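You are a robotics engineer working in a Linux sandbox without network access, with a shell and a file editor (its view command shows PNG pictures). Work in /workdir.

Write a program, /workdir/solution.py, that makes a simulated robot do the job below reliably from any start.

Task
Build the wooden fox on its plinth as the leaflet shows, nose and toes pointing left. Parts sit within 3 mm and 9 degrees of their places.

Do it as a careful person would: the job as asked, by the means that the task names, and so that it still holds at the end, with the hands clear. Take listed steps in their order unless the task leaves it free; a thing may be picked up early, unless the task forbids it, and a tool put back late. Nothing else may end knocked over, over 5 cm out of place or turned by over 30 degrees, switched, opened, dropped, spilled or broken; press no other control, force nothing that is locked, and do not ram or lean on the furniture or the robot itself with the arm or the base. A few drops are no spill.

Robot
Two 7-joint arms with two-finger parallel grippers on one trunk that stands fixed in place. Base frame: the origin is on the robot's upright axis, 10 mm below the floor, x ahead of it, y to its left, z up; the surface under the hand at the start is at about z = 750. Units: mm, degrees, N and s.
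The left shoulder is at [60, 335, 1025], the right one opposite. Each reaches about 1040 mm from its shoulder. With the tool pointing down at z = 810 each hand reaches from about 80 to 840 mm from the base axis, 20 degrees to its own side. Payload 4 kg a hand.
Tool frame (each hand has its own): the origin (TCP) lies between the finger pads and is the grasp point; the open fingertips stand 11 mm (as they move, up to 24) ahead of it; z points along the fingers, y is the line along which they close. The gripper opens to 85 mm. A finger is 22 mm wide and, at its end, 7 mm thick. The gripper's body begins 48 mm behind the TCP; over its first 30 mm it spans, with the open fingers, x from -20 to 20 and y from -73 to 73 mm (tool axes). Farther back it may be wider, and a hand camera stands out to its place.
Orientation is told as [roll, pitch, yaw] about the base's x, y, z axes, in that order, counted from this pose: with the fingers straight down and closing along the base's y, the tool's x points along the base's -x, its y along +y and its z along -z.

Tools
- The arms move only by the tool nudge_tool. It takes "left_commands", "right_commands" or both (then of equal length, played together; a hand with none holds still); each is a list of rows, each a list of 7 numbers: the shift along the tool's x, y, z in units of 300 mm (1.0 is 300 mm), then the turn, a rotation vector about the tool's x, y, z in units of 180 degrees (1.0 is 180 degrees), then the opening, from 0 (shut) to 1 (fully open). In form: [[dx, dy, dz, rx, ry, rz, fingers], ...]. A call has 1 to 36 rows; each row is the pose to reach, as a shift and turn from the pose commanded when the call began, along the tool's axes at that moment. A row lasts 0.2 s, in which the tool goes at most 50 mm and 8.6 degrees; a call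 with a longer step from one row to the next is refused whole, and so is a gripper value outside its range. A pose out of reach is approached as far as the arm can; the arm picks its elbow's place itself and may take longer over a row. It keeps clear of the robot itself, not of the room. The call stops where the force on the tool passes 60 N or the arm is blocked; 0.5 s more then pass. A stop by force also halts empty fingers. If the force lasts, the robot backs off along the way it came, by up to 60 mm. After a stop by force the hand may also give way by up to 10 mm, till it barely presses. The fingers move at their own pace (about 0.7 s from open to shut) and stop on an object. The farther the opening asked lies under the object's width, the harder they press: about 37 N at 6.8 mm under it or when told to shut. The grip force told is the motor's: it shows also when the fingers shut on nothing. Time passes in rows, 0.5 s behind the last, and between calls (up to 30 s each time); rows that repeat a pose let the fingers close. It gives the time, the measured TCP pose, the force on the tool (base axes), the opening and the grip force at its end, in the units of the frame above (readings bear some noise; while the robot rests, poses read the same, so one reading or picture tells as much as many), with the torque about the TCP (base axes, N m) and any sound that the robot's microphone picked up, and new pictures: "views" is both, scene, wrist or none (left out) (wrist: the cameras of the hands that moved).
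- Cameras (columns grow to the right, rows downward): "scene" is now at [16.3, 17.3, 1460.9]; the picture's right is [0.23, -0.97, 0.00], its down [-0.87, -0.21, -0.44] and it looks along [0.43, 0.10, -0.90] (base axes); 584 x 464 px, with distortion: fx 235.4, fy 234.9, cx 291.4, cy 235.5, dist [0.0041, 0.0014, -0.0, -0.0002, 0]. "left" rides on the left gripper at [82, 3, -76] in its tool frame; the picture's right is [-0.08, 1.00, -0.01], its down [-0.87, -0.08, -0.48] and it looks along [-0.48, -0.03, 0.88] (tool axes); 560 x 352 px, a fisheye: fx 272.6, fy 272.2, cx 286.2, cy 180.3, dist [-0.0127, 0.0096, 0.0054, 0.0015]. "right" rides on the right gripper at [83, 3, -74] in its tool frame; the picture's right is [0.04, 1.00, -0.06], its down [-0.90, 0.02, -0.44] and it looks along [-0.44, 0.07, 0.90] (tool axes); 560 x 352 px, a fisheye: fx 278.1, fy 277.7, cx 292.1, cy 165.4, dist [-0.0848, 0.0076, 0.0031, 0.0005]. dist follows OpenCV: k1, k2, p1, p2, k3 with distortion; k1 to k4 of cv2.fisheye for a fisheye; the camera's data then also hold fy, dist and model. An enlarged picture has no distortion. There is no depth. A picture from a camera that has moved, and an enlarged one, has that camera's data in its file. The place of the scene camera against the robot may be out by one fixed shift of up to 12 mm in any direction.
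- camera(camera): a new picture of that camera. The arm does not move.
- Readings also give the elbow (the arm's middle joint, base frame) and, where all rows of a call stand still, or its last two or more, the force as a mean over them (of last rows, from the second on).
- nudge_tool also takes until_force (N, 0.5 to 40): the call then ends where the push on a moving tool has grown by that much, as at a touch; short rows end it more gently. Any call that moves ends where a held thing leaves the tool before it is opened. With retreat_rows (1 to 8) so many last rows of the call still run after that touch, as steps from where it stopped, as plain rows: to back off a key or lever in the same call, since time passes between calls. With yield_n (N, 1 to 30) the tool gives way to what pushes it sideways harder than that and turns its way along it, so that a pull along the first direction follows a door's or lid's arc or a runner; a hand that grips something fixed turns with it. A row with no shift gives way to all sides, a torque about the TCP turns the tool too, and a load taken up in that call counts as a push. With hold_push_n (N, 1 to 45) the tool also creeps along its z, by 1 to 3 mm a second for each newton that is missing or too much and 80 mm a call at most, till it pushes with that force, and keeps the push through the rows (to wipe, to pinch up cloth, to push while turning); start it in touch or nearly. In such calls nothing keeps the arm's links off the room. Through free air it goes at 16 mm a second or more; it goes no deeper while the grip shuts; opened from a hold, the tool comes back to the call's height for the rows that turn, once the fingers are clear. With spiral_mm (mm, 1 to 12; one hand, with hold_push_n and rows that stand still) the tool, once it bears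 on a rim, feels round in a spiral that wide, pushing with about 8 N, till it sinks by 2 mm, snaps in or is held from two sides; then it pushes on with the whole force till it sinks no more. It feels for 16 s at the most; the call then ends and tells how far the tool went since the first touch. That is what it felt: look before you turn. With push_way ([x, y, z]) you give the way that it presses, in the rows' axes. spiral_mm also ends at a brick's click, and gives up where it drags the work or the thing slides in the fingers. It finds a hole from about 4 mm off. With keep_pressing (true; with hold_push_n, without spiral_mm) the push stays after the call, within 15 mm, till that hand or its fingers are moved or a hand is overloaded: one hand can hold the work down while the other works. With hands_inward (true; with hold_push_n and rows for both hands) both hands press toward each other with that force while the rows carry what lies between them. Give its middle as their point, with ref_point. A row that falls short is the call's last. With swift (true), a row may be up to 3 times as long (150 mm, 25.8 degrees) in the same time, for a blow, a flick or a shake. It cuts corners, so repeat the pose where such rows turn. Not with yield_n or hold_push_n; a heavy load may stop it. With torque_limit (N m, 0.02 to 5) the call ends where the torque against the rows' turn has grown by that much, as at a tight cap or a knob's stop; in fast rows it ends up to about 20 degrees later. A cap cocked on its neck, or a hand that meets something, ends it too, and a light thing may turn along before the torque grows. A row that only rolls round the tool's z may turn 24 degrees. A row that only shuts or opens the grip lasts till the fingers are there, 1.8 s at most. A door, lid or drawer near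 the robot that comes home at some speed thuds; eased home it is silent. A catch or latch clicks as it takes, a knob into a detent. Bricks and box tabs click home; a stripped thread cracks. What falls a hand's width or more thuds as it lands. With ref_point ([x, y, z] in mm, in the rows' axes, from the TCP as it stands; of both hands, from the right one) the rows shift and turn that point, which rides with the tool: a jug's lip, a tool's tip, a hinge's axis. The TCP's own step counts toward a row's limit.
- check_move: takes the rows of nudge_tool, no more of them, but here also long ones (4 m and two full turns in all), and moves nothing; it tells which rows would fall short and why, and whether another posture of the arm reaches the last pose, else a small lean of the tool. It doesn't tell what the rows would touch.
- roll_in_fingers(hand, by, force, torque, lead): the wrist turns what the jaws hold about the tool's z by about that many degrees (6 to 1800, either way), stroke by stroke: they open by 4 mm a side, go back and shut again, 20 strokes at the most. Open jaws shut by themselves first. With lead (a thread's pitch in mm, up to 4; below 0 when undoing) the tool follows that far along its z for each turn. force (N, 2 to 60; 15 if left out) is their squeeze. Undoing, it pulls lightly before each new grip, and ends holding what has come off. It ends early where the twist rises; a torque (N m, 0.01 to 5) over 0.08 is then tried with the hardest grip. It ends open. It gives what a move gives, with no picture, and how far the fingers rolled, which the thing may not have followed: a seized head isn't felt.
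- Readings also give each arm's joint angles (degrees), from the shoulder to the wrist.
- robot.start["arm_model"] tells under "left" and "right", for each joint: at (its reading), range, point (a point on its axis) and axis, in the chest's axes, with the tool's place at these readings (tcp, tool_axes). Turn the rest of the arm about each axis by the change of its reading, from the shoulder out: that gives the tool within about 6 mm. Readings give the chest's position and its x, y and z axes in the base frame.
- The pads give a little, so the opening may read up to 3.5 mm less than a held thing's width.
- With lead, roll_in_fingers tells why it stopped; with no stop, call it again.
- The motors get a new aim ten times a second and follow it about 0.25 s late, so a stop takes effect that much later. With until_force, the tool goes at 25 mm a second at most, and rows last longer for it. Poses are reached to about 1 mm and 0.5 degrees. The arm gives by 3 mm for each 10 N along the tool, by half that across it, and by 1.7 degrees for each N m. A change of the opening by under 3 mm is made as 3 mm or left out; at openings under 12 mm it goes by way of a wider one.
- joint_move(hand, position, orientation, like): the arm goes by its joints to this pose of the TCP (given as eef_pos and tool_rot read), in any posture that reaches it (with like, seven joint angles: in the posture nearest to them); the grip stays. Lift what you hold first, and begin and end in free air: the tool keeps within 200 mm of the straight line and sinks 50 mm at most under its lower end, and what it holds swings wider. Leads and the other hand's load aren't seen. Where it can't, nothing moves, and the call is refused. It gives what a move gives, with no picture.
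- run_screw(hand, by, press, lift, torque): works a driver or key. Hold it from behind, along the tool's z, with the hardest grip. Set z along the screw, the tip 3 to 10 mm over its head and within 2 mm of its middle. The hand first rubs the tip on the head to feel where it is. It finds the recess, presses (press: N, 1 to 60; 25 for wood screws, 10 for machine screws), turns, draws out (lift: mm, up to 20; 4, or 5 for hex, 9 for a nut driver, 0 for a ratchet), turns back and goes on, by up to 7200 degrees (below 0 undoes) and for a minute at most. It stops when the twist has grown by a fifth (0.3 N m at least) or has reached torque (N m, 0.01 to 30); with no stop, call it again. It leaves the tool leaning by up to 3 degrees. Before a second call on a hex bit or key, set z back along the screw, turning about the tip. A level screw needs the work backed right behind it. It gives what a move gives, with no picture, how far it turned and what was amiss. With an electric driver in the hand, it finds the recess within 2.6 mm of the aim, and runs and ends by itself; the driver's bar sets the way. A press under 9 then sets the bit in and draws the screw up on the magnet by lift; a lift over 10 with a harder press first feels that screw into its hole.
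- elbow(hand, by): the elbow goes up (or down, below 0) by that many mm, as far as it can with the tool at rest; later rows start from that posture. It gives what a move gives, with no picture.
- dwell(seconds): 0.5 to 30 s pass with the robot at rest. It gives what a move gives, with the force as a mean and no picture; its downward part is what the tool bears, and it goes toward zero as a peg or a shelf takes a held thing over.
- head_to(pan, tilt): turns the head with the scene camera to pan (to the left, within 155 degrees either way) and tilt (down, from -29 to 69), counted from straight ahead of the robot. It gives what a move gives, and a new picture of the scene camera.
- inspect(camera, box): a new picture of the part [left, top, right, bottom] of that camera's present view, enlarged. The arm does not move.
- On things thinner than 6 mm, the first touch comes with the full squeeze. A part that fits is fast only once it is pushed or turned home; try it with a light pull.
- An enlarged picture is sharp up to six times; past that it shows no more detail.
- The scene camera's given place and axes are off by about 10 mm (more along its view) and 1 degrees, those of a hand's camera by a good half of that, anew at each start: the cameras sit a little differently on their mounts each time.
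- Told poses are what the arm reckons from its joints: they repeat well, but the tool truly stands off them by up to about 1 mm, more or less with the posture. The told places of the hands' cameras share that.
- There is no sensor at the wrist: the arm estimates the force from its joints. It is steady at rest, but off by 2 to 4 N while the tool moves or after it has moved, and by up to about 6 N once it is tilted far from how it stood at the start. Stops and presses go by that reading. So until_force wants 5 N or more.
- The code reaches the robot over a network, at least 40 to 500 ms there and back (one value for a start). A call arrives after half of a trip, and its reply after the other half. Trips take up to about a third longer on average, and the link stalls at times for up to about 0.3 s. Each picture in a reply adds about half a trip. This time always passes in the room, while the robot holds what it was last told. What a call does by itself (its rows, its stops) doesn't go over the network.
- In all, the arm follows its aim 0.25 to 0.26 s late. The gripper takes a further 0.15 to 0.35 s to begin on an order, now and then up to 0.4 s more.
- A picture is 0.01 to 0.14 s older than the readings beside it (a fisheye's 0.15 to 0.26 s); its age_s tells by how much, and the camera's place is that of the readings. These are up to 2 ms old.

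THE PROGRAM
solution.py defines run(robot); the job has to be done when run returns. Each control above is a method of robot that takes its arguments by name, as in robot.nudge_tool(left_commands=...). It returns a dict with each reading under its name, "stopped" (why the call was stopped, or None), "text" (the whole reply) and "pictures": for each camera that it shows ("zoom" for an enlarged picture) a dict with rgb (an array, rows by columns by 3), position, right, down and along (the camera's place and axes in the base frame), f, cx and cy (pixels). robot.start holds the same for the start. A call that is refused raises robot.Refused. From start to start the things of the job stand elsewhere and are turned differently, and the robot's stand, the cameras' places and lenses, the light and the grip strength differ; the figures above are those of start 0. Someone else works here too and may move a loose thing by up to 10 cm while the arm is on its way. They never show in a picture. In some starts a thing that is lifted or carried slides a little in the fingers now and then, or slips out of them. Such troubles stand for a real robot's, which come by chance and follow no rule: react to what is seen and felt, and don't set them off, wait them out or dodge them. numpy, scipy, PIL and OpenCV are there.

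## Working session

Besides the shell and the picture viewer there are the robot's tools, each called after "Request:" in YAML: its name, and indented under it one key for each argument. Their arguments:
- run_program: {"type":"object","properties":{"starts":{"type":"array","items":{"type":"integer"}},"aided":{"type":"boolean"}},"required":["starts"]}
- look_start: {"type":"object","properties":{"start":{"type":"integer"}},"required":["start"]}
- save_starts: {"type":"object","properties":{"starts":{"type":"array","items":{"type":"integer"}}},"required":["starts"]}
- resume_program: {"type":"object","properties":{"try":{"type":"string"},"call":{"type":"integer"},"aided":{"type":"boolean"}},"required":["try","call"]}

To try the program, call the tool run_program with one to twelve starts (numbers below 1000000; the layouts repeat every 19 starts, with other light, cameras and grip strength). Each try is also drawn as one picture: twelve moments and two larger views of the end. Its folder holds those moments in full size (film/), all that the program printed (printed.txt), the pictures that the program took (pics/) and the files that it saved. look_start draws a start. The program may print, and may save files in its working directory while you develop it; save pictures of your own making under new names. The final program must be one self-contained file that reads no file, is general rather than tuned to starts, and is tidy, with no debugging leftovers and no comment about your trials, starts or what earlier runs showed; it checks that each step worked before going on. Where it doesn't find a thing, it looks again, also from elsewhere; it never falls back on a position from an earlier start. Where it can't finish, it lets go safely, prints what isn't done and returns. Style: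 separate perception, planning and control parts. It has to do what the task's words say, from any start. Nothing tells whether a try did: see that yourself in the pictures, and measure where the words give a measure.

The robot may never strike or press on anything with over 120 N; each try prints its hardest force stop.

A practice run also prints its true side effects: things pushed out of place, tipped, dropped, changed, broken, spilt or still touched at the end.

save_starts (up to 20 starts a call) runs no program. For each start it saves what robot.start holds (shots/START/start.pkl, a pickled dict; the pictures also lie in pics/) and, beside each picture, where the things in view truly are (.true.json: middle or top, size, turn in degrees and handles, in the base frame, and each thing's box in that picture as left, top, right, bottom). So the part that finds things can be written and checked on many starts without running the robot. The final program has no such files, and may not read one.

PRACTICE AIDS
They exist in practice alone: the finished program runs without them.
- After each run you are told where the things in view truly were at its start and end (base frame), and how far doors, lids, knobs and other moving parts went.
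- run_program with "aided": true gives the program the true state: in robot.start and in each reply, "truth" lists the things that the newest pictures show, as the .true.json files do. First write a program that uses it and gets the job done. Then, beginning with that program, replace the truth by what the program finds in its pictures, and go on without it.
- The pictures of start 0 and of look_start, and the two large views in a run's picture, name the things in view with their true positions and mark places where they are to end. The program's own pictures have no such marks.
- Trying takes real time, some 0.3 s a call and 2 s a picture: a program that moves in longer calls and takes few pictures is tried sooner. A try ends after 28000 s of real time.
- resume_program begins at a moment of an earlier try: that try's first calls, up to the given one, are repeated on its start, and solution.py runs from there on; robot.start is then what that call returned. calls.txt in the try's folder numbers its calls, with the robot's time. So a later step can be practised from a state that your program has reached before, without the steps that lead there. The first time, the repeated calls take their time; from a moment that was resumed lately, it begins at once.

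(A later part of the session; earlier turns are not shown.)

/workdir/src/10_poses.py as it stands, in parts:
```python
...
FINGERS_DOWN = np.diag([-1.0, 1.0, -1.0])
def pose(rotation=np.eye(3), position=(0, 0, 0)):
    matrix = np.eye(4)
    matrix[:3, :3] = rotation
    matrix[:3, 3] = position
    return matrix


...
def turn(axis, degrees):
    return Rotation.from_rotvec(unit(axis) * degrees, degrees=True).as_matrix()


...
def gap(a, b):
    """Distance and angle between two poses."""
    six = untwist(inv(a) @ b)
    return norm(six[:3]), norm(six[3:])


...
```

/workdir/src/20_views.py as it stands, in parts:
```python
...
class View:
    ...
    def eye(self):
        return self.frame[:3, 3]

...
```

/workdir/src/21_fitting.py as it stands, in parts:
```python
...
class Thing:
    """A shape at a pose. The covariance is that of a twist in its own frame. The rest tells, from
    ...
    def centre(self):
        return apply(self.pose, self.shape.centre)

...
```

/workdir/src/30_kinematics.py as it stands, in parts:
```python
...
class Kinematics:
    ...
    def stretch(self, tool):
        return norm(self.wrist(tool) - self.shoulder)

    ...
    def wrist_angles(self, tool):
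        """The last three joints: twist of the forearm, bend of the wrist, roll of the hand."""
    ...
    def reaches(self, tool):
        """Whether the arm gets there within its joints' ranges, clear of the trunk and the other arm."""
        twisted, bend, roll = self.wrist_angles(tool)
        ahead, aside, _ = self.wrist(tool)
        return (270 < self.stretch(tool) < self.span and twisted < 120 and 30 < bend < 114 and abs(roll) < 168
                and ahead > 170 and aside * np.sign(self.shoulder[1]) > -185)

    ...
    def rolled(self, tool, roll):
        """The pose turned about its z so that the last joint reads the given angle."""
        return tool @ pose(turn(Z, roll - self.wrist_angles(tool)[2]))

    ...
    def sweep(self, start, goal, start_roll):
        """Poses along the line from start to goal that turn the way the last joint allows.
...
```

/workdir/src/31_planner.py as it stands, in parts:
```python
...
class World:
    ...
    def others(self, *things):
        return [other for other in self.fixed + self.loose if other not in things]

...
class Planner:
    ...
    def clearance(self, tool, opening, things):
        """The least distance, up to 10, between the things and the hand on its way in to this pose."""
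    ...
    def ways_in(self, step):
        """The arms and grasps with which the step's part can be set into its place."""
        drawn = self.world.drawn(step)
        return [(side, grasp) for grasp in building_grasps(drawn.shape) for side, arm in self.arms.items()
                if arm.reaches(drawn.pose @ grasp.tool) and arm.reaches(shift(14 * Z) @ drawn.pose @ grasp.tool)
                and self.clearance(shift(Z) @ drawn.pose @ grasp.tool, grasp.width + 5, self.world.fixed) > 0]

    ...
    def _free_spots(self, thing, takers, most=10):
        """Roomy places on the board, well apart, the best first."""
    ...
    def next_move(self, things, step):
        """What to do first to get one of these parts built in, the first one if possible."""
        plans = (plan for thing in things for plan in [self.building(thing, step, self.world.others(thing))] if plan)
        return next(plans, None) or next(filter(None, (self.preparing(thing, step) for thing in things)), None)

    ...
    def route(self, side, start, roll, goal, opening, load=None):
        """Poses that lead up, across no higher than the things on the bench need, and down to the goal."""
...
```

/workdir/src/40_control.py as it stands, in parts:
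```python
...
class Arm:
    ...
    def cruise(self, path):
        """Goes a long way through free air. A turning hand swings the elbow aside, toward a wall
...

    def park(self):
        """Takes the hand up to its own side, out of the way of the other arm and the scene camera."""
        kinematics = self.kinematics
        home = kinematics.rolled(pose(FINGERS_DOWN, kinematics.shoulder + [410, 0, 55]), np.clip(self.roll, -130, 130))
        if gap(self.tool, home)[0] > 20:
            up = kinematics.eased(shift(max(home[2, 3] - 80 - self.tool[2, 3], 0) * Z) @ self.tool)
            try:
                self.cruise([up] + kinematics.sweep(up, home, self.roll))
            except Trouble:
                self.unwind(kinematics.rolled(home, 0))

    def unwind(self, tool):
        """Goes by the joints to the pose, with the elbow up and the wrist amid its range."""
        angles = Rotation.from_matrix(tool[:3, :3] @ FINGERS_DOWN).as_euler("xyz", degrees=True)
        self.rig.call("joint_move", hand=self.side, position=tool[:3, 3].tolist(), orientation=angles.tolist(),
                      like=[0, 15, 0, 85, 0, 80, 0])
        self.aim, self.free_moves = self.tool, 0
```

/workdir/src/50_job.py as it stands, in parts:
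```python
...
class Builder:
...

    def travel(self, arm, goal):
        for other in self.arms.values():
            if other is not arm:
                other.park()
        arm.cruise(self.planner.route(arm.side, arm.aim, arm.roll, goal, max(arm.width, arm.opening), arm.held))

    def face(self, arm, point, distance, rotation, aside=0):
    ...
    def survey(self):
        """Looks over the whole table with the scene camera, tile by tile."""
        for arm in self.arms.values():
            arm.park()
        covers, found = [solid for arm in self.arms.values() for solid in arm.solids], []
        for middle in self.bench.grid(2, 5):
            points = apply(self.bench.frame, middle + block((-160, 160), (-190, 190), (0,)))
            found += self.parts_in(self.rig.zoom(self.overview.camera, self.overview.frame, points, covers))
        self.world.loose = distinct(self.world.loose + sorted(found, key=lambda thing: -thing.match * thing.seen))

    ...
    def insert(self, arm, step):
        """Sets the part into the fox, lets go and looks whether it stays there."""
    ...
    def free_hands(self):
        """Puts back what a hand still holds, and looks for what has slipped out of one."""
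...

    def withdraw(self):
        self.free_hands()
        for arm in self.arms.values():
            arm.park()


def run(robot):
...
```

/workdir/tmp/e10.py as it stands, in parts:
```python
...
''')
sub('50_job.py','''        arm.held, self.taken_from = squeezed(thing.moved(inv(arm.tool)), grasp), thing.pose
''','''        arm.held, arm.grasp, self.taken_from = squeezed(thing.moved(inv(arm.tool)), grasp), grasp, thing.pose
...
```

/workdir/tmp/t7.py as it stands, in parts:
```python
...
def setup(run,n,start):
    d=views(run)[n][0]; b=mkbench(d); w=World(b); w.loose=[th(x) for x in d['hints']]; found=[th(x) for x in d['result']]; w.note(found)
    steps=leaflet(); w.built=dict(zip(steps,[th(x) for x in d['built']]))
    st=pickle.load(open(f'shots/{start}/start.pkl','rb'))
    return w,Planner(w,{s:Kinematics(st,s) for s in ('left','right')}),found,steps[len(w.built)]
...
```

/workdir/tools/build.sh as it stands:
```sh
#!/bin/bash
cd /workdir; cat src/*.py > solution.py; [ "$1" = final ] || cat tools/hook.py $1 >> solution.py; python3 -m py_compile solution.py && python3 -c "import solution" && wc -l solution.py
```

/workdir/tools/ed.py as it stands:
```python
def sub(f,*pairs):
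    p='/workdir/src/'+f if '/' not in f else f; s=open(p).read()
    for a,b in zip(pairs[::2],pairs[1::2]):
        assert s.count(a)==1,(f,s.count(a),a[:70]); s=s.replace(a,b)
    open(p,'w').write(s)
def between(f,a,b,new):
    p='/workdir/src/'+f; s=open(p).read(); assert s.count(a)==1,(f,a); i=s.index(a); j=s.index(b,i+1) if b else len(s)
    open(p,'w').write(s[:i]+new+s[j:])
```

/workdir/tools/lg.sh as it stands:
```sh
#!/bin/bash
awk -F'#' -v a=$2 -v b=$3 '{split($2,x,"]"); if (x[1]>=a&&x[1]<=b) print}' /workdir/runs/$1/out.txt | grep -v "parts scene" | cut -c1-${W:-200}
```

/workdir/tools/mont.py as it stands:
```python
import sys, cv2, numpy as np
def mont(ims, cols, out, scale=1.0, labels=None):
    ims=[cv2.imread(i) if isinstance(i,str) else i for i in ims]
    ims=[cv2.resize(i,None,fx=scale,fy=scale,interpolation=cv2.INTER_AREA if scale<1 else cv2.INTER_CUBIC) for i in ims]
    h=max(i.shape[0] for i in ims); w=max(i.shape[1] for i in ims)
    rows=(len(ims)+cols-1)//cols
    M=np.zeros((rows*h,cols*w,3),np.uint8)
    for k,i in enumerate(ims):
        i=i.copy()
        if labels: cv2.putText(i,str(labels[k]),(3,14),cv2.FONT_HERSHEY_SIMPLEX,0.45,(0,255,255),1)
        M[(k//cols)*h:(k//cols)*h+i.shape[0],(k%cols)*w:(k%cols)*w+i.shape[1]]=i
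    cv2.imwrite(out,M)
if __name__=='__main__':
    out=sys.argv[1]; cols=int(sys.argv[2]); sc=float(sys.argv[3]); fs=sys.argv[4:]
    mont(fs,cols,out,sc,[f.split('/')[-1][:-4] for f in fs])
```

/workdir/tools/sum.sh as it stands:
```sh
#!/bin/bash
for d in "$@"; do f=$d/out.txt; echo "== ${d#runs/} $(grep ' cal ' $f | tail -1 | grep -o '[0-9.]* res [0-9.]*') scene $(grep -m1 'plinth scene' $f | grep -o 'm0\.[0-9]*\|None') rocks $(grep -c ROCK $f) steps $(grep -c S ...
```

```bash
cd /workdir && W=260 tools/lg.sh 020_start18 138 165; tools/sum.sh runs/020_start18; grep -n "^15[0-9]\|^16[0-2]" runs/020_start18/calls.txt | cut -c1-160
```

```text
[222 260 #140]  elbow right [307.0, -237.0, 1353.0] -> [286.1, -301.0, 1379.1]
[222 261 #141]  parts right paw@[ 486.8 -451. 749.2] yaw -88.7 tilt 119.4 m0.84 p0.99 s1.00
[222 262 #141]  plan ('right', 'paw@[ 486.8 -451. 749.2] yaw -88.7 tilt 119.4 m0.84 p0.99 s1.00', ([ 16., 0., 13., -0., 104., 0.]), (16.3), 30, ([ 495., -164., 751., -40., -23., -115.]))
[226 266 #143]  locate paw@[ 487. -450.8 749.7] yaw -88.6 tilt 119.4 m0.85 p0.93 s1.00 miss [ 0.38 -0.19 -0.44 -0.01 0.03 -0.01]
[228 267 #144]  feel [-0.05 -1.1 -0.2 ] F [-0.5, 0.0, 2.0] q [-16 47 17 100 -35 48 -33]
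[230 268 #145]  fingers 0 16.4 35.1 F [-0.8, -0.2, 0.8]
[242 287 #154]  locate paw@[ 494.9 -164. 776.1] yaw -119.7 tilt 38.7 m0.74 p0.99 s1.00 miss [-0.21 -0.16 0.22 0.01 -0.15 0. ]
[244 290 #155]  feel [0.15 0.32 0.94] F [-1.0, 0.2, 4.7] q [ -11 65 7 129 -109 76 -168]
[246 293 #156]  fingers 30.4 30.4 0.1 F [-0.8, -0.1, 3.2]
[247 294 #157] STEP paw (80, -18)
[247 294 #157]  plan ('left', 'paw@[ 495.2 -164. 750.4] yaw -119.7 tilt 38.6 m0.00 p0.00 s0.00', ([ -4., -0., 25., 0., 0., 180.]), (16.3), 30, ([ 507., -144., 740., -0., -0., -160.]))
[250 296 #158]  stopped: stopped in row 3 (right hand): the arm was blocked (upper arm on something outside); the commanded pose is now the measured one
[250 296 #158]  FOLLOW right stopped in row 3 (right hand): the arm was blocked (upper ar [ 0.66 12.79 -108.76] [ 472.2 -202.7 898. ] [ -60 59 -54 134 -99 23 -174] [-0.3, 0.0, 1.4] 
[250 296 #158] TROUBLE the right arm did not get through: stopped in row 3 (right hand): the arm was blocked (upper arm on something outside); the commanded pose is now the measured one
== 020_start18 1.0191 res 0.49 scene m0.68 rocks 6 steps 18 looks 22 reviews 1 elbows 67 [879 1024 #583] END
1  the right arm : : the arm was blocked (upper arm on something outside)  #158
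150:150 237.8 s nudge_tool
151:151 238.8 s nudge_tool
152:152 239.8 s nudge_tool
153:153 241.8 s nudge_tool
154:154 241.9 s inspect
155:155 244.3 s nudge_tool
156:156 245.9 s nudge_tool
157:157 247.1 s nudge_tool
158:158 250.3 s nudge_tool
159:159 259.9 s joint_move
160:160 261.8 s nudge_tool
161:161 263.7 s nudge_tool
162:162 264.8 s nudge_tool
```

```bash
cd /workdir && cat > tmp/t9.py <<'E'
import sys; sys.path.insert(0,'tools'); sys.path.insert(0,'tmp')
from dev import *
from t7 import setup
import time
w,pl,found,step=setup('020_start18',141,18); t0=time.time(); p=pl.next_move(found,step); print(time.time()-t0); a=pl.arms[p.side]
T=p.place@p.grasp.tool; print(T[:3,3].round(),T[:3,2],np.round(a.wrist_angles(T)),a.stretch(T))
takers={s for s,_ in pl.ways_in(step)}; print(takers)
spots=pl._free_spots(p.thing,takers); print(np.round(spots))
laid=inv(pose(np.eye(3),[*Thing(p.thing.shape,p.place).centre[:2],w.bench.height]))@p.place
for spot in spots[:5]:
    print(spot.round(),[ (yaw,*np.round(a.wrist_angles(M)).astype(int).tolist(),round(pl.clearance(M,30,w.others(p.thing)))) for yaw in range(0,360,20) for M in [pose(turn(Z,yaw),spot)@laid@p.grasp.tool] if a.reaches(M)])
E
python3 tmp/t9.py; grep -h "feel" runs/020*/out.txt runs/019*/out.txt | grep -o "q \[.*" | tr -d '[]q' | awk '{t=$5<0?-$5:$5; r=$7<0?-$7:$7; if (t>70||r>155||$6<40||$6>110) print}'
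```

```text
0.2724177837371826
[ 493. -168.  771.] [ 0.46  0.79 -0.41] [110.  70. 166.] 330.8379622381777
{'right', 'left'}
[[ 500. -156.  740.]
 [ 539. -188.  740.]
 [ 480. -206.  740.]
 [ 457.   45.  740.]
 [ 486. -266.  740.]
 [ 507.   26.  740.]
 [ 490.   84.  740.]
 [ 519. -106.  740.]
 [ 483.  288.  740.]
 [ 666.  137.  740.]]
[ 500. -156.  740.] [(0, 110, 70, 166, 10), (40, 60, 76, -159, 0), (60, 46, 91, -151, -3), (80, 38, 110, -147, -5), (200, 36, 113, 147, -8), (220, 44, 95, 150, -20), (240, 57, 79, 157, -18)]
[ 539. -188.  740.] [(20, 76, 69, -166, -11), (40, 57, 81, -153, -20), (60, 45, 99, -146, -14), (200, 40, 113, 142, -6), (220, 48, 93, 147, 2), (240, 62, 76, 156, -7)]
[ 480. -206.  740.] [(0, 101, 68, 165, 10), (40, 55, 78, -161, -4), (60, 42, 92, -154, -17), (80, 33, 108, -153, -17), (200, 36, 103, 153, -1), (220, 46, 87, 156, -7), (240, 60, 74, 164, 9), (280, 110, 72, -158, 10)]
[457.  45. 740.] [(40, 84, 67, -164, -15), (60, 63, 78, -149, -5), (80, 50, 97, -140, -2), (280, 76, 70, 158, 10)]
[ 486. -266.  740.] [(40, 49, 82, -159, -15), (60, 38, 97, -154, -9), (80, 29, 113, -155, -20), (180, 30, 112, 154, 10), (200, 39, 96, 155, 10), (220, 50, 81, 159, 10)]
  14 35 7 118 -14 38 -14
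 -43 35 -10 125 -18 34 143
  0 41 -11 101 -22 35 93
  10 42 31 111 -34 37 -9
 -34 34 -1 122 -10 32 155
  57 44 33 109 -31 31 -28
  -6 39 6 111 -7 31 70
  5 39 -12 120 48 37 35
  -1 42 -8 106 11 32 120
  11 46 13 96 -15 39 -12
  4 40 -9 110 -7 34 112
  -5 36 -16 116 0 34 116
  -4 37 -12 111 13 34 23
  18 42 -3 102 3 36 35
 -16 42 -6 102 7 37 157
  12 41 1 103 0 36 74
  14 47 -13 57 9 77 157
  14 52 -15 47 8 92 158
  44 40 20 105 -20 39 -96
  45 40 -12 107 14 35 43
  23 35 17 121 -20 37 3
  18 36 7 115 8 34 56
  1 32 -3 134 22 33 11
  28 37 16 112 -18 33 -19
  16 31 12 128 -14 32 4
  67 48 0 89 4 34 -17
  -10 40 14 108 -16 34 -146
  -1 44 -12 102 15 36 35
  19 43 -8 100 9 37 88
 -11 37 -12 119 12 36 -10
  57 37 8 111 -8 32 -104
  2 38 -11 114 15 39 2
  -11 65 7 129 -109 76 -168
  13 42 -11 102 12 36 29
  5 40 15 108 -16 34 12
 15 46 -6 95 7 39 -7
  57 42 4 103 -4 36 -62
  25 42 0 103 0 36 -76
 -17 36 -9 121 12 34 -4
  13 38 -2 111 2 31 129
  19 41 -11 104 12 36 94
  8 42 -8 102 9 37 159
  17 45 9 99 -10 37 -58
  24 44 32 110 -38 37 13
  39 40 -6 107 7 33 -34
 -16 39 -5 108 6 33 138
  17 38 -7 112 20 38 36
  60 40 18 125 32 23 7
  16 43 30 109 -34 37 -8
  8 41 13 108 -15 33 32
  26 42 -13 106 16 34 109
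  12 41 0 101 0 38 -3
  33 40 -6 104 6 36 155
  43 37 16 112 -18 34 -147
 -28 36 -5 118 -27 36 -45
  16 52 21 78 -20 54 159
  20 41 23 107 -26 37 -49
  8 38 21 116 -40 37 -44
```

```bash
cd /workdir && cat tmp/t4.py | head -40; python3 - <<'E'
import sys; sys.path.insert(0,'tools')
from ed import *
sub('src/30_kinematics.py','twisted < 120','twisted < 92')
between('src/40_control.py','    def park(self):','    def unwind(self','''    def park(self, route=None):
        """Takes the hand up to its own side, out of the way of the other arm and the scene camera.
        It goes straight there unless a function is given that finds a route."""
        kinematics = self.kinematics
        home = kinematics.rolled(pose(FINGERS_DOWN, kinematics.shoulder + [410, 0, 55]), np.clip(self.roll, -130, 130))
        if gap(self.tool, home)[0] > 20:
            try:
                self.cruise(route(self, home) if route else kinematics.sweep(self.tool, home, self.roll))
            except Trouble:
                self.unwind(kinematics.rolled(home, 0))

''')
E
cat tools/ed.py; tail -22 src/40_control.py
```

```text
import sys; sys.path.insert(0,'tools')
from dev import *
vs=views('017_start11'); d=vs[137][0]; b=mkbench(d); w=World(b); w.loose=[th(x) for x in d['hints']]; found=[th(x) for x in d['result']]; w.note(found)
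st=pickle.load(open('shots/11/start.pkl','rb'))
pl=Planner(w,{s:Kinematics(st,s) for s in ('left','right')})
steps={s.name:s for s in leaflet()}
P=lambda p: p and (p.side,S(p.thing)[:60],round(p.grasp.width,1),round(p.grasp.merit,1),None if p.place is None else round(Thing(p.thing.shape,p.place).tilt))
p=pl.next_move([found[1]],steps['paw']); print(P(p)); w.forget(p.thing); print(P(pl.next_move([found[1]],steps['paw'])))
w.loose=[]
def job(name):
    s=w.shapes[name]; out=[]
    for k,rest in enumerate(s.rests[1:]):
        def put(R,xy): return Thing(s,pose(R,[*xy,b.height-((s.corners-s.centre)@R[2]).min()])@shift(-s.centre))
        t=put(turn(Z,77*k+float(sys.argv[1]))@rest,(float(sys.argv[2]),float(sys.argv[3]))); n=0; path=[k+1]
        while n<5:
            w.loose=[t]; p=pl.next_move([t],steps[name])
            if not p: n='X'; break
            if p.place is None: break
            path.append([j for j,r in enumerate(s.rests) if r is Thing(s,p.place).rest][0]); n+=1; q=Thing(s,p.place); R=q.pose[:3,:3]; t=put(turn_between(R@q.rest[2],Z)@R,q.centre[:2])
        out.append(f"{angle_between(rest[:,2],Z):.0f}:{n if n in (1,2,3) else (n,path)}")
    return name+' '+' '.join(out)
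from multiprocessing import Pool
print('\n'.join(Pool(2).map(job,list(w.shapes))))
def sub(f,*pairs):
    p='/workdir/src/'+f if '/' not in f else f; s=open(p).read()
    for a,b in zip(pairs[::2],pairs[1::2]):
        assert s.count(a)==1,(f,s.count(a),a[:70]); s=s.replace(a,b)
    open(p,'w').write(s)
def between(f,a,b,new):
    p='/workdir/src/'+f; s=open(p).read(); assert s.count(a)==1,(f,a); i=s.index(a); j=s.index(b,i+1) if b else len(s)
    open(p,'w').write(s[:i]+new+s[j:])
    def set_fingers(self, opening):
        self.opening = float(np.clip(opening, 0, 85))
        self.follow([self.aim], rest=1)

    def park(self):
        """Takes the hand up to its own side, out of the way of the other arm and the scene camera."""
        kinematics = self.kinematics
        home = kinematics.rolled(pose(FINGERS_DOWN, kinematics.shoulder + [410, 0, 55]), np.clip(self.roll, -130, 130))
        if gap(self.tool, home)[0] > 20:
            up = kinematics.eased(shift(max(home[2, 3] - 80 - self.tool[2, 3], 0) * Z) @ self.tool)
            try:
                self.cruise([up] + kinematics.sweep(up, home, self.roll))
            except Trouble:
                self.unwind(kinematics.rolled(home, 0))

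    def unwind(self, tool):
        """Goes by the joints to the pose, with the elbow up and the wrist amid its range."""
        angles = Rotation.from_matrix(tool[:3, :3] @ FINGERS_DOWN).as_euler("xyz", degrees=True)
        self.rig.call("joint_move", hand=self.side, position=tool[:3, 3].tolist(), orientation=angles.tolist(),
                      like=[0, 15, 0, 85, 0, 80, 0])
        self.aim, self.free_moves = self.tool, 0
Traceback (most recent call last):
  File "<stdin>", line 4, in <module>
  File "/workdir/tools/ed.py", line 7, in between
    p='/workdir/src/'+f; s=open(p).read(); assert s.count(a)==1,(f,a); i=s.index(a); j=s.index(b,i+1) if b else len(s)
                           ~~~~^^^
FileNotFoundError: [Errno 2] No such file or directory: '/workdir/src/src/40_control.py'
```

```bash
cd /workdir && python3 - <<'E'
import sys; sys.path.insert(0,'tools')
from ed import *
between('40_control.py','    def park(self):','    def unwind(self','''    def park(self, route=None):
        """Takes the hand up to its own side, out of the way of the other arm and the scene camera.
        It goes straight there unless it is given a function that finds a route."""
        kinematics = self.kinematics
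        home = kinematics.rolled(pose(FINGERS_DOWN, kinematics.shoulder + [410, 0, 55]), np.clip(self.roll, -130, 130))
        if gap(self.tool, home)[0] > 20:
            try:
                self.cruise(route(self, home) if route else kinematics.sweep(self.tool, home, self.roll))
            except Trouble:
                self.unwind(kinematics.rolled(home, 0))

''')
sub('50_job.py','''    def travel(self, arm, goal):
        for other in self.arms.values():
            if other is not arm:
                other.park()
        arm.cruise(self.planner.route(arm.side, arm.aim, arm.roll, goal, max(arm.width, arm.opening), arm.held))
''','''    def route(self, arm, goal):
        return self.planner.route(arm.side, arm.aim, arm.roll, goal, max(arm.width, arm.opening), arm.held)

    def park(self, but=None):
        for arm in self.arms.values():
            if arm is not but:
                arm.park(self.route)

    def travel(self, arm, goal):
        self.park(but=arm)
        arm.cruise(self.route(arm, goal))
''','''        for arm in self.arms.values():
            arm.park()
        covers''','''        self.park()
        covers''','''
    def withdraw(self):
        self.free_hands()
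        for arm in self.arms.values():
            arm.park()
''','''
    def withdraw(self):
        self.free_hands()
        self.park()
''')
E
tools/build.sh; (time python3 tmp/t4.py 10 480 -400) 2>&1 | tail -16; W=230 tools/lg.sh 020_start12 40 115 | grep -v "elbow\|parts\|plan"
```

```text
2073 solution.py
('left', 'paw@[286.4 465.5 746.1] yaw -180.0 tilt 90.0 m0.79 p0.93 s0.', np.float64(26.9), np.float64(-0.2), 0)
paw 119:2 111:2 111:3 90:2 180:2 90:2 90:1
foreleg 81:1 85:2 85:2 85:1 85:1 89:1 180:2 89:2 85:1 85:1 85:2 85:2 81:1
thigh 94:2 61:1 149:2 89:2 180:2 89:1 139:2 82:1
chest 84:('X', [1]) 84:('X', [2]) 94:1 94:1 86:1 105:1 160:2 180:2 160:2 105:1 86:1 88:1
haunch 86:1 99:1 99:1 86:1 105:1 160:2 180:2 160:2 105:1 86:1 101:1 101:1 100:1
back 90:1 96:1 174:2 174:2 96:1 90:1
neck 95:1 63:1 80:1 80:1 83:2 83:2 147:2 87:1 87:1 85:1 99:1 150:2 180:2 150:2 99:1 85:1 152:2 152:2 147:2 98:1 98:2 99:1
head 103:3 103:3 90:2 90:2 149:3 90:1 114:1 131:1 131:2 114:1 90:1 137:2 118:2 90:2 90:1 75:1
ear 90:1 111:2 90:1 112:2 112:1 90:1 111:1 90:1
tail 101:2 96:1 96:2 93:2 93:1 150:('X', [6]) 150:('X', [7]) 93:1 77:1 150:('X', [10]) 150:2 77:1 93:2 145:2 77:1 77:1 68:2
tip 130:2 126:1 126:1 119:2 119:(4, [5, 5, 6, 3, 0]) 103:3 103:3 98:1 85:1

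real	0m34.407s
user	0m58.765s
sys	0m0.119s
[62 53 #41] plinth right plinth@[610.6 18.1 739.7] yaw -93.4 tilt 0.8 m0.76 p0.97 s0.96
[62 53 #41] cal plinth@[612.3 18.7 740.3] yaw -93.5 tilt 0.0 m0.00 p0.00 s0.00 0.9619 res 0.58 [(759.5756370065064)] [([ 2.43, 5.05, -18.81, -0.85, -0.38, 0.04]), ([ -3.07, 2.69, -14.9 , -0.44, -0.01, -0.1 ])]
[66 57 #44] plinth right plinth@[612. 18.4 739.5] yaw -93.4 tilt 0.3 m0.64 p0.99 s1.00
[66 57 #44] cal plinth@[612.3 18.6 740.3] yaw -93.5 tilt 0.0 m0.00 p0.00 s0.00 0.9619 res 0.6 [(759.5756370065064)] [([ 2.44, 5.05, -18.79, -0.85, -0.39, 0.04]), ([ -3.29, 3.27, -15.03, -0.35, 0.03, -0.05])]
[72 61 #47] plinth right plinth@[612. 18.8 740.1] yaw -93.5 tilt 0.4 m0.69 p0.99 s1.00
[72 62 #47] cal plinth@[612.3 18.6 740.3] yaw -93.5 tilt 0.0 m0.00 p0.00 s0.00 0.9616 res 0.58 [(759.5756370065064)] [([ 2.44, 5.05, -18.72, -0.85, -0.39, 0.04]), ([ -3.29, 2.97, -15.06, -0.41, 0.04, -0.04])]
[76 65 #50] plinth right plinth@[612. 18.3 739.8] yaw -93.4 tilt 0.2 m0.78 p0.99 s1.00
[76 65 #50] cal plinth@[612.3 18.6 740.3] yaw -93.5 tilt 0.0 m0.00 p0.00 s0.00 0.9616 res 0.58 [(759.5756370065064)] [([ 2.44, 5.05, -18.74, -0.85, -0.39, 0.04]), ([ -3.12, 3.37, -15.19, -0.34, 0.01, -0.03])]
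[80 70 #52]  feel STOP [ 0.65 -0.11 24.12] F [0.4, -2.6, 0.6] q [ 49 64 48 63 -45 70 -83]
[82 71 #53] cal plinth@[612.3 18.6 739.9] yaw -93.5 tilt 0.0 m0.00 p0.00 s0.00 0.9617 res 0.6 [(759.5756370065064), (758.7)] [([ 2.44, 5.03, -18.69, -0.85, -0.39, 0.04]), ([ -3.18, 3.06, -14.44, -0.34, 0.01, -0.04])]
[86 76 #55] plinth scene plinth@[603.9 23.9 738.2] yaw -94.1 tilt 0.7 m0.80 p0.94 s1.00
[86 77 #55] cal plinth@[612.3 18.6 739.9] yaw -93.5 tilt 0.0 m0.00 p0.00 s0.00 0.9617 res 0.54 [(759.5756370065064), (758.7)] [([ 2.45, 5.03, -18.7 , -0.85, -0.39, 0.04]), ([ -3.17, 3.06, -14.45, -0.34, 0.01, -0.03]), ([ 2.71, -3.
[86 79 #55] STEP paw (0, 18)
[86 146 #65] SURVEY 18 ['back', 'chest', 'ear', 'ear', 'foreleg', 'foreleg', 'haunch', 'head', 'neck', 'neck', 'paw', 'paw', 'paw', 'paw', 'tail', 'thigh', 'thigh', 'tip']
[120 154 #70]  locate paw@[453.8 -89.8 739.1] yaw 158.5 tilt 0.1 m0.89 p0.98 s1.00 miss [ 0.09 0.03 -0.16 -0.07 0.08 -0.18]
[123 155 #71]  feel [-0.23 0.39 -0.35] F [-0.6, -1.1, -0.1] q [ 51 44 30 104 -33 41 -24]
[125 157 #72]  fingers 0 15.2 21.8 F [-0.5, -1.0, 0.0]
[130 165 #76]  locate plinth@[611.9 18.8 740.1] yaw -93.5 tilt 0.0 m0.89 p1.00 s0.78 miss [-0.2 -0.43 0.15 0.02 0.03 -0.02]
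[130 165 #77]  locate plinth@[611.8 18.8 740. ] yaw -93.4 tilt 0.1 m0.94 p1.00 s0.43 miss [-0.14 -0.51 0.09 0.02 0.15 0.06]
[130 167 #78]  locate paw@[626.7 -24.1 800.4] yaw -93.6 tilt 0.0 m0.71 p0.96 s1.00 miss [ 0.26 0.02 0.07 -0.02 0.09 0.04]
[136 174 #81]  feel [0.38 2.39 9.31] F [-0.1, -2.9, 11.1] q [32 63 0 48 0 69 55]
[140 183 #82]  ROCK [0.48 2.29 9.11] [-0.1, -2.4, 10.6]
[143 191 #83]  ROCK [-0.22 0.19 4.41] [-0.7, -3.1, 6.3]
[144 193 #84]  PUSH True [-0.07 0.4 -0.49] [1.0, -1.9, 2.7]
[144 194 #85]  locate paw@[628.7 15.7 759.2] yaw -93.0 tilt 6.8 m0.77 p0.97 s0.89 miss [ 2.45 -0.09 0.47 0.23 -6.83 0.61]
[148 201 #88]  locate plinth@[611.4 18.1 740.2] yaw -93.5 tilt 0.0 m0.83 p1.00 s0.72 miss [ 0.52 -0.88 0.32 0.01 0.02 0.02]
[148 202 #89]  locate plinth@[611.4 18.5 740.2] yaw -93.4 tilt 0.2 m0.88 p0.99 s0.39 miss [ 0.17 -0.9 0.28 -0.02 0.2 0.12]
[148 203 #90]  locate paw@[626.7 -22.1 800.1] yaw -94.1 tilt 0.1 m0.71 p0.98 s1.00 miss [-0.01 0.08 0.11 -0.03 0.29 0.03]
[153 209 #93]  feel [0.56 0.41 9.75] F [-4.5, -3.2, 15.0] q [27 60 -4 56 -2 61 58]
[157 217 #94]  ROCK [0.86 0.61 9.75] [-4.5, -2.9, 15.2]
[160 225 #95]  ROCK [1.16 1.01 9.75] [-3.7, -2.7, 15.2]
[160 225 #95]  PUSH False [1.17 1.17 4.75] [-3.7, -2.7, 15.2]
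[163 231 #98]  locate plinth@[611.6 18.4 740.2] yaw -93.5 tilt 0.0 m0.84 p1.00 s0.73 miss [ 0.24 -0.63 0.25 0. 0.02 -0. ]
[163 232 #99]  locate plinth@[611.5 18.7 740.1] yaw -93.4 tilt 0.2 m0.87 p0.99 s0.40 miss [-0.06 -0.75 0.21 -0.02 0.2 0.1 ]
[163 233 #100]  locate paw@[627.6 -22.3 800.3] yaw -93.3 tilt 1.0 m0.78 p0.97 s1.00 miss [ 0.24 0.15 0.33 0.03 -0.95 0.12]
[168 239 #103]  feel [ 0.45 0.03 10.06] F [-6.0, -3.4, 15.7] q [27 59 -4 56 -4 60 60]
[172 247 #104]  ROCK [ 0.75 0.33 10.06] [-4.2, -2.7, 14.9]
[175 256 #105]  ROCK [ 1.15 0.93 10.06] [-4.0, -1.8, 14.3]
[175 256 #105]  PUSH False [1.17 0.96 5.06] [-4.0, -1.8, 14.3]
[176 258 #106] TROUBLE the paw does not go home
[176 258 #106] STEP paw (0, 18)
[181 266 #110]  locate paw@[454. -89.7 764. ] yaw 158.4 tilt 0.4 m0.71 p0.97 s1.00 miss [ 0.21 -0.11 0.08 -0.03 -0.38 0.02]
[184 269 #111]  feel [ 0.31 -0.4 0.41] F [1.0, -0.5, 1.6] q [ 57 44 33 109 -31 31 -28]
[186 271 #112]  fingers 29.2 29.6 0.2 F [1.3, -0.7, 0.6]
[187 272 #113] REVIEW
[191 276 #115]  locate plinth@[612. 18.3 739.9] yaw -93.4 tilt 0.0 m0.60 p1.00 s1.00 miss [ 0.27 -0.31 -0.02 0.03 0.02 0.04]
[191 276 #115]  locate plinth@[611.6 18.2 738.5] yaw -93.5 tilt 0.0 m0.61 p1.00 s1.00 miss [-2.28 2.77 0.22 0.03 0.02 0.09]
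```

```bash
cd /workdir && W=200 tools/lg.sh 020_start12 116 205 | grep  "locate\|PUSH\|ROCK\|BUILT\|plan \|feel" | cut -c1-170; sed -i 's/twisted < 92/twisted < 120/' solution.py; python3 tmp/t4.py 10 480 -400 2>&1 | grep "X\|(4"; tools/build.sh
```

```text
[195 280 #117]  plan ('right', 'paw@[455.1 -90.6 739.3] yaw 158.7 tilt 0.1 m0.87 p0.95 s1.00', ([-1., 0., 34., 0., 0., 0.]), (15.4), 29, None)
[198 282 #119]  locate paw@[455.1 -90.5 739.1] yaw 158.7 tilt 0.1 m0.89 p0.97 s1.00 miss [ 0.06 -0.1 -0.19 -0.03 0.01 -0.05]
[201 284 #120]  feel [ 0.05 -0.09 0.1 ] F [-0.5, -1.4, 1.2] q [ 51 45 31 104 -33 41 -23]
[207 292 #125]  locate plinth@[611.5 18.6 740. ] yaw -93.5 tilt 0.0 m0.89 p1.00 s0.79 miss [ 0.08 -0.75 0.05 0.01 0.02 0.01]
[207 293 #126]  locate plinth@[611.5 18.6 739.8] yaw -93.4 tilt 0.1 m0.94 p1.00 s0.42 miss [ 0.03 -0.81 -0.14 0.02 0.13 0.08]
[207 294 #127]  locate paw@[626.9 -23.8 800.6] yaw -93.6 tilt 0.2 m0.71 p0.95 s1.00 miss [ 0.28 -0.17 -0.02 -0.01 0.08 0.03]
[212 300 #130]  feel [0.17 0.06 9.7 ] F [-4.9, -3.0, 14.0] q [32 63 1 48 0 70 55]
[216 307 #131]  ROCK [-0.03 -0.34 2.5 ] [-2.6, -3.1, 3.6]
[216 309 #132]  PUSH True [ 0.11 -0.57 -2.5 ] [-1.4, -2.3, 2.0]
[216 310 #133]  locate paw@[628.8 16.2 757.3] yaw -93.2 tilt 0.4 m0.67 p0.98 s0.88 miss [ 0.87 -0.12 0.77 -0. 0.34 0. ]
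[220 314 #136]  locate paw@[628.7 16.5 757.4] yaw -93.2 tilt 0.4 m0.86 p0.97 s0.90 miss [-0.33 -0.13 0.09 -0.07 -0.01 -0. ]
[220 314 #136]  BUILT paw [ 1.11 -0.76 -1.78 -0.08 0.43 0.27]
[220 315 #136]  plan ('right', 'paw@[ 476.2 -398. 739.8] yaw -127.1 tilt 0.2 m0.73 p0.94 s1.00', ([-1., 0., 34., 0., 0., 0.]), (15.4), 29, None)
[225 318 #138]  plan ('right', 'paw@[ 477.8 -400. 739.3] yaw -126.5 tilt 0.1 m0.85 p0.94 s1.00', ([-1., 0., 34., 0., 0., 0.]), (15.4), 29, None)
[228 321 #140]  locate paw@[ 477.4 -400. 739.1] yaw -126.2 tilt 0.0 m0.90 p0.97 s1.00 miss [ 0.18 -0.35 -0.18 -0.02 0.03 0.37]
[230 322 #141]  feel [ 0.45 -0.23 -0.76] F [0.2, -0.3, -0.6] q [ -6 39 6 111 -7 31 70]
[236 328 #144]  locate plinth@[611.8 18.7 739.7] yaw -93.5 tilt 0.2 m0.64 p0.96 s0.82 miss [-0.11 -0.46 -0.2 -0.15 -0. -0.02]
[236 328 #144]  locate paw@[629.4 16.9 757.2] yaw -92.9 tilt 0.6 m0.76 p0.95 s0.82 miss [-0.48 0.6 -0.18 -0.02 0.2 0.3 ]
[236 329 #145]  locate plinth@[611.4 18.5 740. ] yaw -93.5 tilt 0.1 m0.87 p1.00 s0.37 miss [ 0.14 -0.89 0.14 -0.07 0.11 -0.05]
[236 330 #146]  locate paw@[591.9 -21.9 799.3] yaw -93.6 tilt 0.3 m0.70 p0.96 s1.00 miss [ 0.23 -0.02 0.06 -0.01 0.19 0.03]
[241 336 #149]  feel [ 0.55 -0.25 9.45] F [-3.9, -3.8, 14.0] q [33 58 0 58 0 64 53]
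[245 343 #150]  ROCK [ 0.35 -0.45 3.75] [-2.6, -2.9, 6.2]
[245 345 #151]  PUSH True [ 0.37 -0.35 -1.25] [-0.9, -1.6, 2.5]
[245 346 #152]  locate paw@[594.5 18.7 758.4] yaw -93.2 tilt 0.4 m0.78 p0.97 s0.90 miss [ 0.54 -0.09 0.31 0.01 -0.44 0.22]
[248 350 #155]  locate paw@[594.2 19. 758. ] yaw -93.5 tilt 0.1 m0.87 p0.95 s0.80 miss [-0.29 -0.31 -0.32 -0.24 0.45 -0.33]
[248 350 #155]  BUILT paw [ 0.72 -0.8 -1.11 -0.13 0.07 -0.03]
[248 350 #155]  plan ('right', 'paw@[473.9 79.1 739.7] yaw -45.1 tilt 0.1 m0.72 p0.92 s1.00', ([-1., 0., 34., 0., 0., 0.]), (15.4), 29, None)
[253 354 #158]  plan ('right', 'paw@[474. 79.2 739.3] yaw -45.1 tilt 0.1 m0.84 p0.93 s1.00', ([-1., 0., 34., 0., 0., 0.]), (15.4), 29, None)
[256 356 #160]  locate paw@[474. 78.8 739.4] yaw -45.1 tilt 0.1 m0.89 p0.97 s1.00 miss [ 0.3 -0.18 0.18 -0.02 0.02 0.06]
[258 357 #161]  feel [ 0.08 -0.03 -0.32] F [-0.3, -3.4, 0.5] q [40 53 -8 75 8 52 84]
[263 364 #164]  locate plinth@[612. 18.7 740. ] yaw -93.5 tilt 0.1 m0.61 p0.91 s0.91 miss [-0.11 -0.32 0.11 -0.05 -0.02 -0.04]
[263 364 #164]  locate paw@[594.4 19.3 758.2] yaw -93.4 tilt 0.1 m0.88 p0.90 s0.83 miss [-0.3 0.22 0.21 0.08 -0.13 0.09]
[263 365 #165]  locate plinth@[611.7 18.2 740. ] yaw -93.4 tilt 0.1 m0.97 p1.00 s0.39 miss [ 0.42 -0.53 0.1 0.05 0.03 0.05]
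[263 366 #166]  locate paw@[ 622.1 -100.7 800.1] yaw -93.5 tilt 0.2 m0.70 p0.95 s1.00 miss [ 0.13 -0.09 -0.17 0.03 0.08 0.01]
[269 371 #169]  feel [-0.09 -0.52 4.36] F [0.2, -1.4, 8.1] q [27 57 3 62 -3 61 63]
[270 373 #170]  PUSH True [-0.08 -0.62 -0.64] [1.7, -0.7, 4.1]
[270 374 #171]  locate paw@[624.4 -60.2 758.4] yaw -93.4 tilt 0.2 m0.70 p0.97 s0.90 miss [-0.02 0.02 -0.2 0.01 0.21 0.01]
[272 377 #174]  locate paw@[624.3 -60.2 758.3] yaw -93.4 tilt 0.3 m0.86 p0.96 s0.90 miss [-0.06 -0.09 -0.1 0.01 0.12 -0.04]
[272 377 #174]  BUILT paw [ 0.96 -0.54 -0.87 -0.09 0.33 0.03]
[272 378 #174]  plan ('left', 'paw@[429.5 354.9 739.6] yaw 88.1 tilt 0.2 m0.65 p0.89 s1.00', ([ -9., 0., 35., 0., -20., 0.]), (15.4), 29, None)
[288 387 #184]  plan ('left', 'paw@[429.7 357. 739.3] yaw 87.5 tilt 0.1 m0.79 p0.95 s1.00', ([ -9., 0., 35., -31., 0., 177.]), (15.4), 29, None)
[298 394 #191]  plan ('left', 'paw@[429.7 356. 738.8] yaw 87.5 tilt 0.1 m0.82 p0.96 s1.00', ([ -9., 0., 35., 0., -20., 0.]), (15.4), 29, None)
[306 399 #198]  locate paw@[430.2 356.6 740.1] yaw 87.6 tilt 0.1 m0.89 p0.95 s1.00 miss [ 0.64 -0.5 1.24 0.03 0.16 0.09]
[309 400 #199]  feel [-0.5 -0.67 -0.11] F [-1.9, -1.1, 0.1] q [ 5 39 -12 120 48 37 35]
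chest 84:('X', [1]) 84:('X', [2]) 94:1 94:1 86:1 105:1 160:2 180:2 160:2 105:1 86:1 88:1
tail 101:2 96:1 96:2 93:2 93:1 150:('X', [6]) 150:('X', [7]) 93:1 77:1 150:('X', [10]) 150:2 77:1 93:2 145:2 77:1 77:1 68:2
tip 130:2 126:1 126:1 119:2 119:(4, [5, 5, 6, 3, 0]) 103:3 103:3 98:1 85:1
2073 solution.py
```

```bash
cd /workdir && cat > tmp/t10.py <<'E'
import re,glob,sys,numpy as np
np.set_printoptions(precision=1,suppress=True,sign=' ')
num=lambda s:np.array([float(x) for x in re.findall(r'-?\d+\.?\d*',s)])
allr={}
for f in sorted(sum([glob.glob(f'runs/{p}*/out.txt') for p in sys.argv[1:]],[])):
    rows=[];rocks=0;side='';tot=''
    for l in open(f):
        if ' plan (' in l: side=l.split("'")[1][0]
        if 'locate plinth' in l and 'None' not in l: pm=num(l.split('miss')[1])
        if 'ROCK' in l: rocks+=1
        if 'PUSH' in l: push=num(l.split('PUSH')[1])[:3]
        if 'BUILT' in l:
            name=l.split('BUILT')[1].split()[0]; tot+=str(rocks); allr.setdefault(name,[]).append(rocks)
            if name=='paw': b=num(l.split('paw')[1]); rows.append(f"{side}{rocks}{(b-pm)[:2]}")
            rocks=0
    print(f[5:-8].ljust(12),tot,*rows)
print({k:(len(v),int(np.sum(np.array(v)>0)),sum(v)) for k,v in allr.items()})
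E
python3 tmp/t10.py 017 018 019 020
```

```text
017_start0   101000000000000000000 r1[ 0.4 -0.1] l0[ 0.5  0.4] r1[ 0.2  0.3] r0[ 0.6  0.1]
017_start11  000 l0[ 0.6 -0. ] l0[ 0.8  0.2] l0[ 0.2 -0.6]
017_start5   010000000000000000000 r0[ 0.6 -0.2] r1[ 0.9 -0.2] r0[-0.3 -0.6] l0[ 0.1  0.3]
017_start7   03000000000000000 l0[ 0.9  0.3] r3[ 0.9  0.2] r0[ 0.6  0.1] l0[ 0.   0.3]
017_start8   0000000000000000000010000 l0[ 0.7  0.3] l0[ 0.5 -0.1] l0[ 0.2  0. ] l0[ 0.5 -0.1]
017_start9   000000000000000000000 r0[ 1.3  0.1] l0[-0.2  0.5] l0[ 0.4 -0.4] l0[ 0.5  0.1]
018_start11  000000000000000000000 l0[ 0.3  0.2] l0[ 0.5  0. ] l0[ 0.6  0.1] l0[ 0.7  0.1]
018_start13  0200000000 r0[-0.3 -0.2] r2[ 1.2  0.2] r0[ 0. -0.] l0[-0.1 -0.3]
018_start15  004010000000000000000000000 l0[ 0.3 -0.3] l0[ 0.5  0.1] r4[ 1.7 -3.3] r0[ 1.3 -3. ] r1[ 0.5 -0.4] l0[ 0.4 -0.6]
018_start16  000000000000000000000 l0[ 0.3  0.2] l0[ 0.3 -0.4] l0[ 0.5 -0.2] r0[ 0.4  0.2]
018_start18  0001000000000000000000000000 l0[ 0.6 -0.1] l0[ 0.5  0. ] l0[ 0.4 -0.1] r1[ 0.7  0.4]
018_start6   000000000000000000000 l0[ 0.5  0.1] l0[ 0.5 -0. ] r0[ 0.2 -0.5] l0[ 0.5  0.3]
019_start13  001000000000000000000000 l0[-0.4 -0.3] r0[ 0.1  0.1] r1[-0.   0.1] l0[ 3.4 -5.1] l0[ 3.4 -4.9] l0[ 2.9 -4.7] l0[-0.3  0.1]
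020_start10  000000000000000000000 l0[ 0.6 -0.3] l0[ 0.2 -0.2] r0[ 0.   0.4] r0[-0.1 -0.3]
020_start12  710000000000000000000 r7[ 1.1  0.1] r1[ 0.6  0.1] r0[ 0.5 -0. ] l0[ 0.4 -0.2]
020_start14  000000000000000000000 l0[ 0.4 -0. ] r0[-0.2  0.1] l0[ 0.  -0.1] l0[ 0.4  0.3]
020_start17  000000000000000000000 r0[ 1.  -0.2] l0[ 0.4 -0.3] l0[ 0.6  0.1] r0[ 0.5 -0.1]
020_start18  002100002010000000000 l0[ 0.5 -0.3] l0[ 0.5  0.4] r2[ 0.2 -0. ] r1[ 0.3  0.1]
020_start2   001000000000000000000 l0[ 0.5 -0.2] l0[ 0.3 -0.2] l1[-0.6 -0.5] r0[ 0.2 -0.2]
020_start4   010000000000000000000 l0[ 0.3 -0.1] r1[ 0.4 -0. ] l0[ 0.2 -0.2] l0[-0.2  0. ]
{'paw': (84, 15, 28), 'foreleg': (40, 0, 0), 'thigh': (40, 0, 0), 'haunch': (19, 1, 2), 'chest': (19, 0, 0), 'back': (38, 1, 1), 'neck': (18, 0, 0), 'head': (18, 0, 0), 'ear': (76, 0, 0), 'tail': (22, 0, 0), 'tip': (33, 1, 1)}
```

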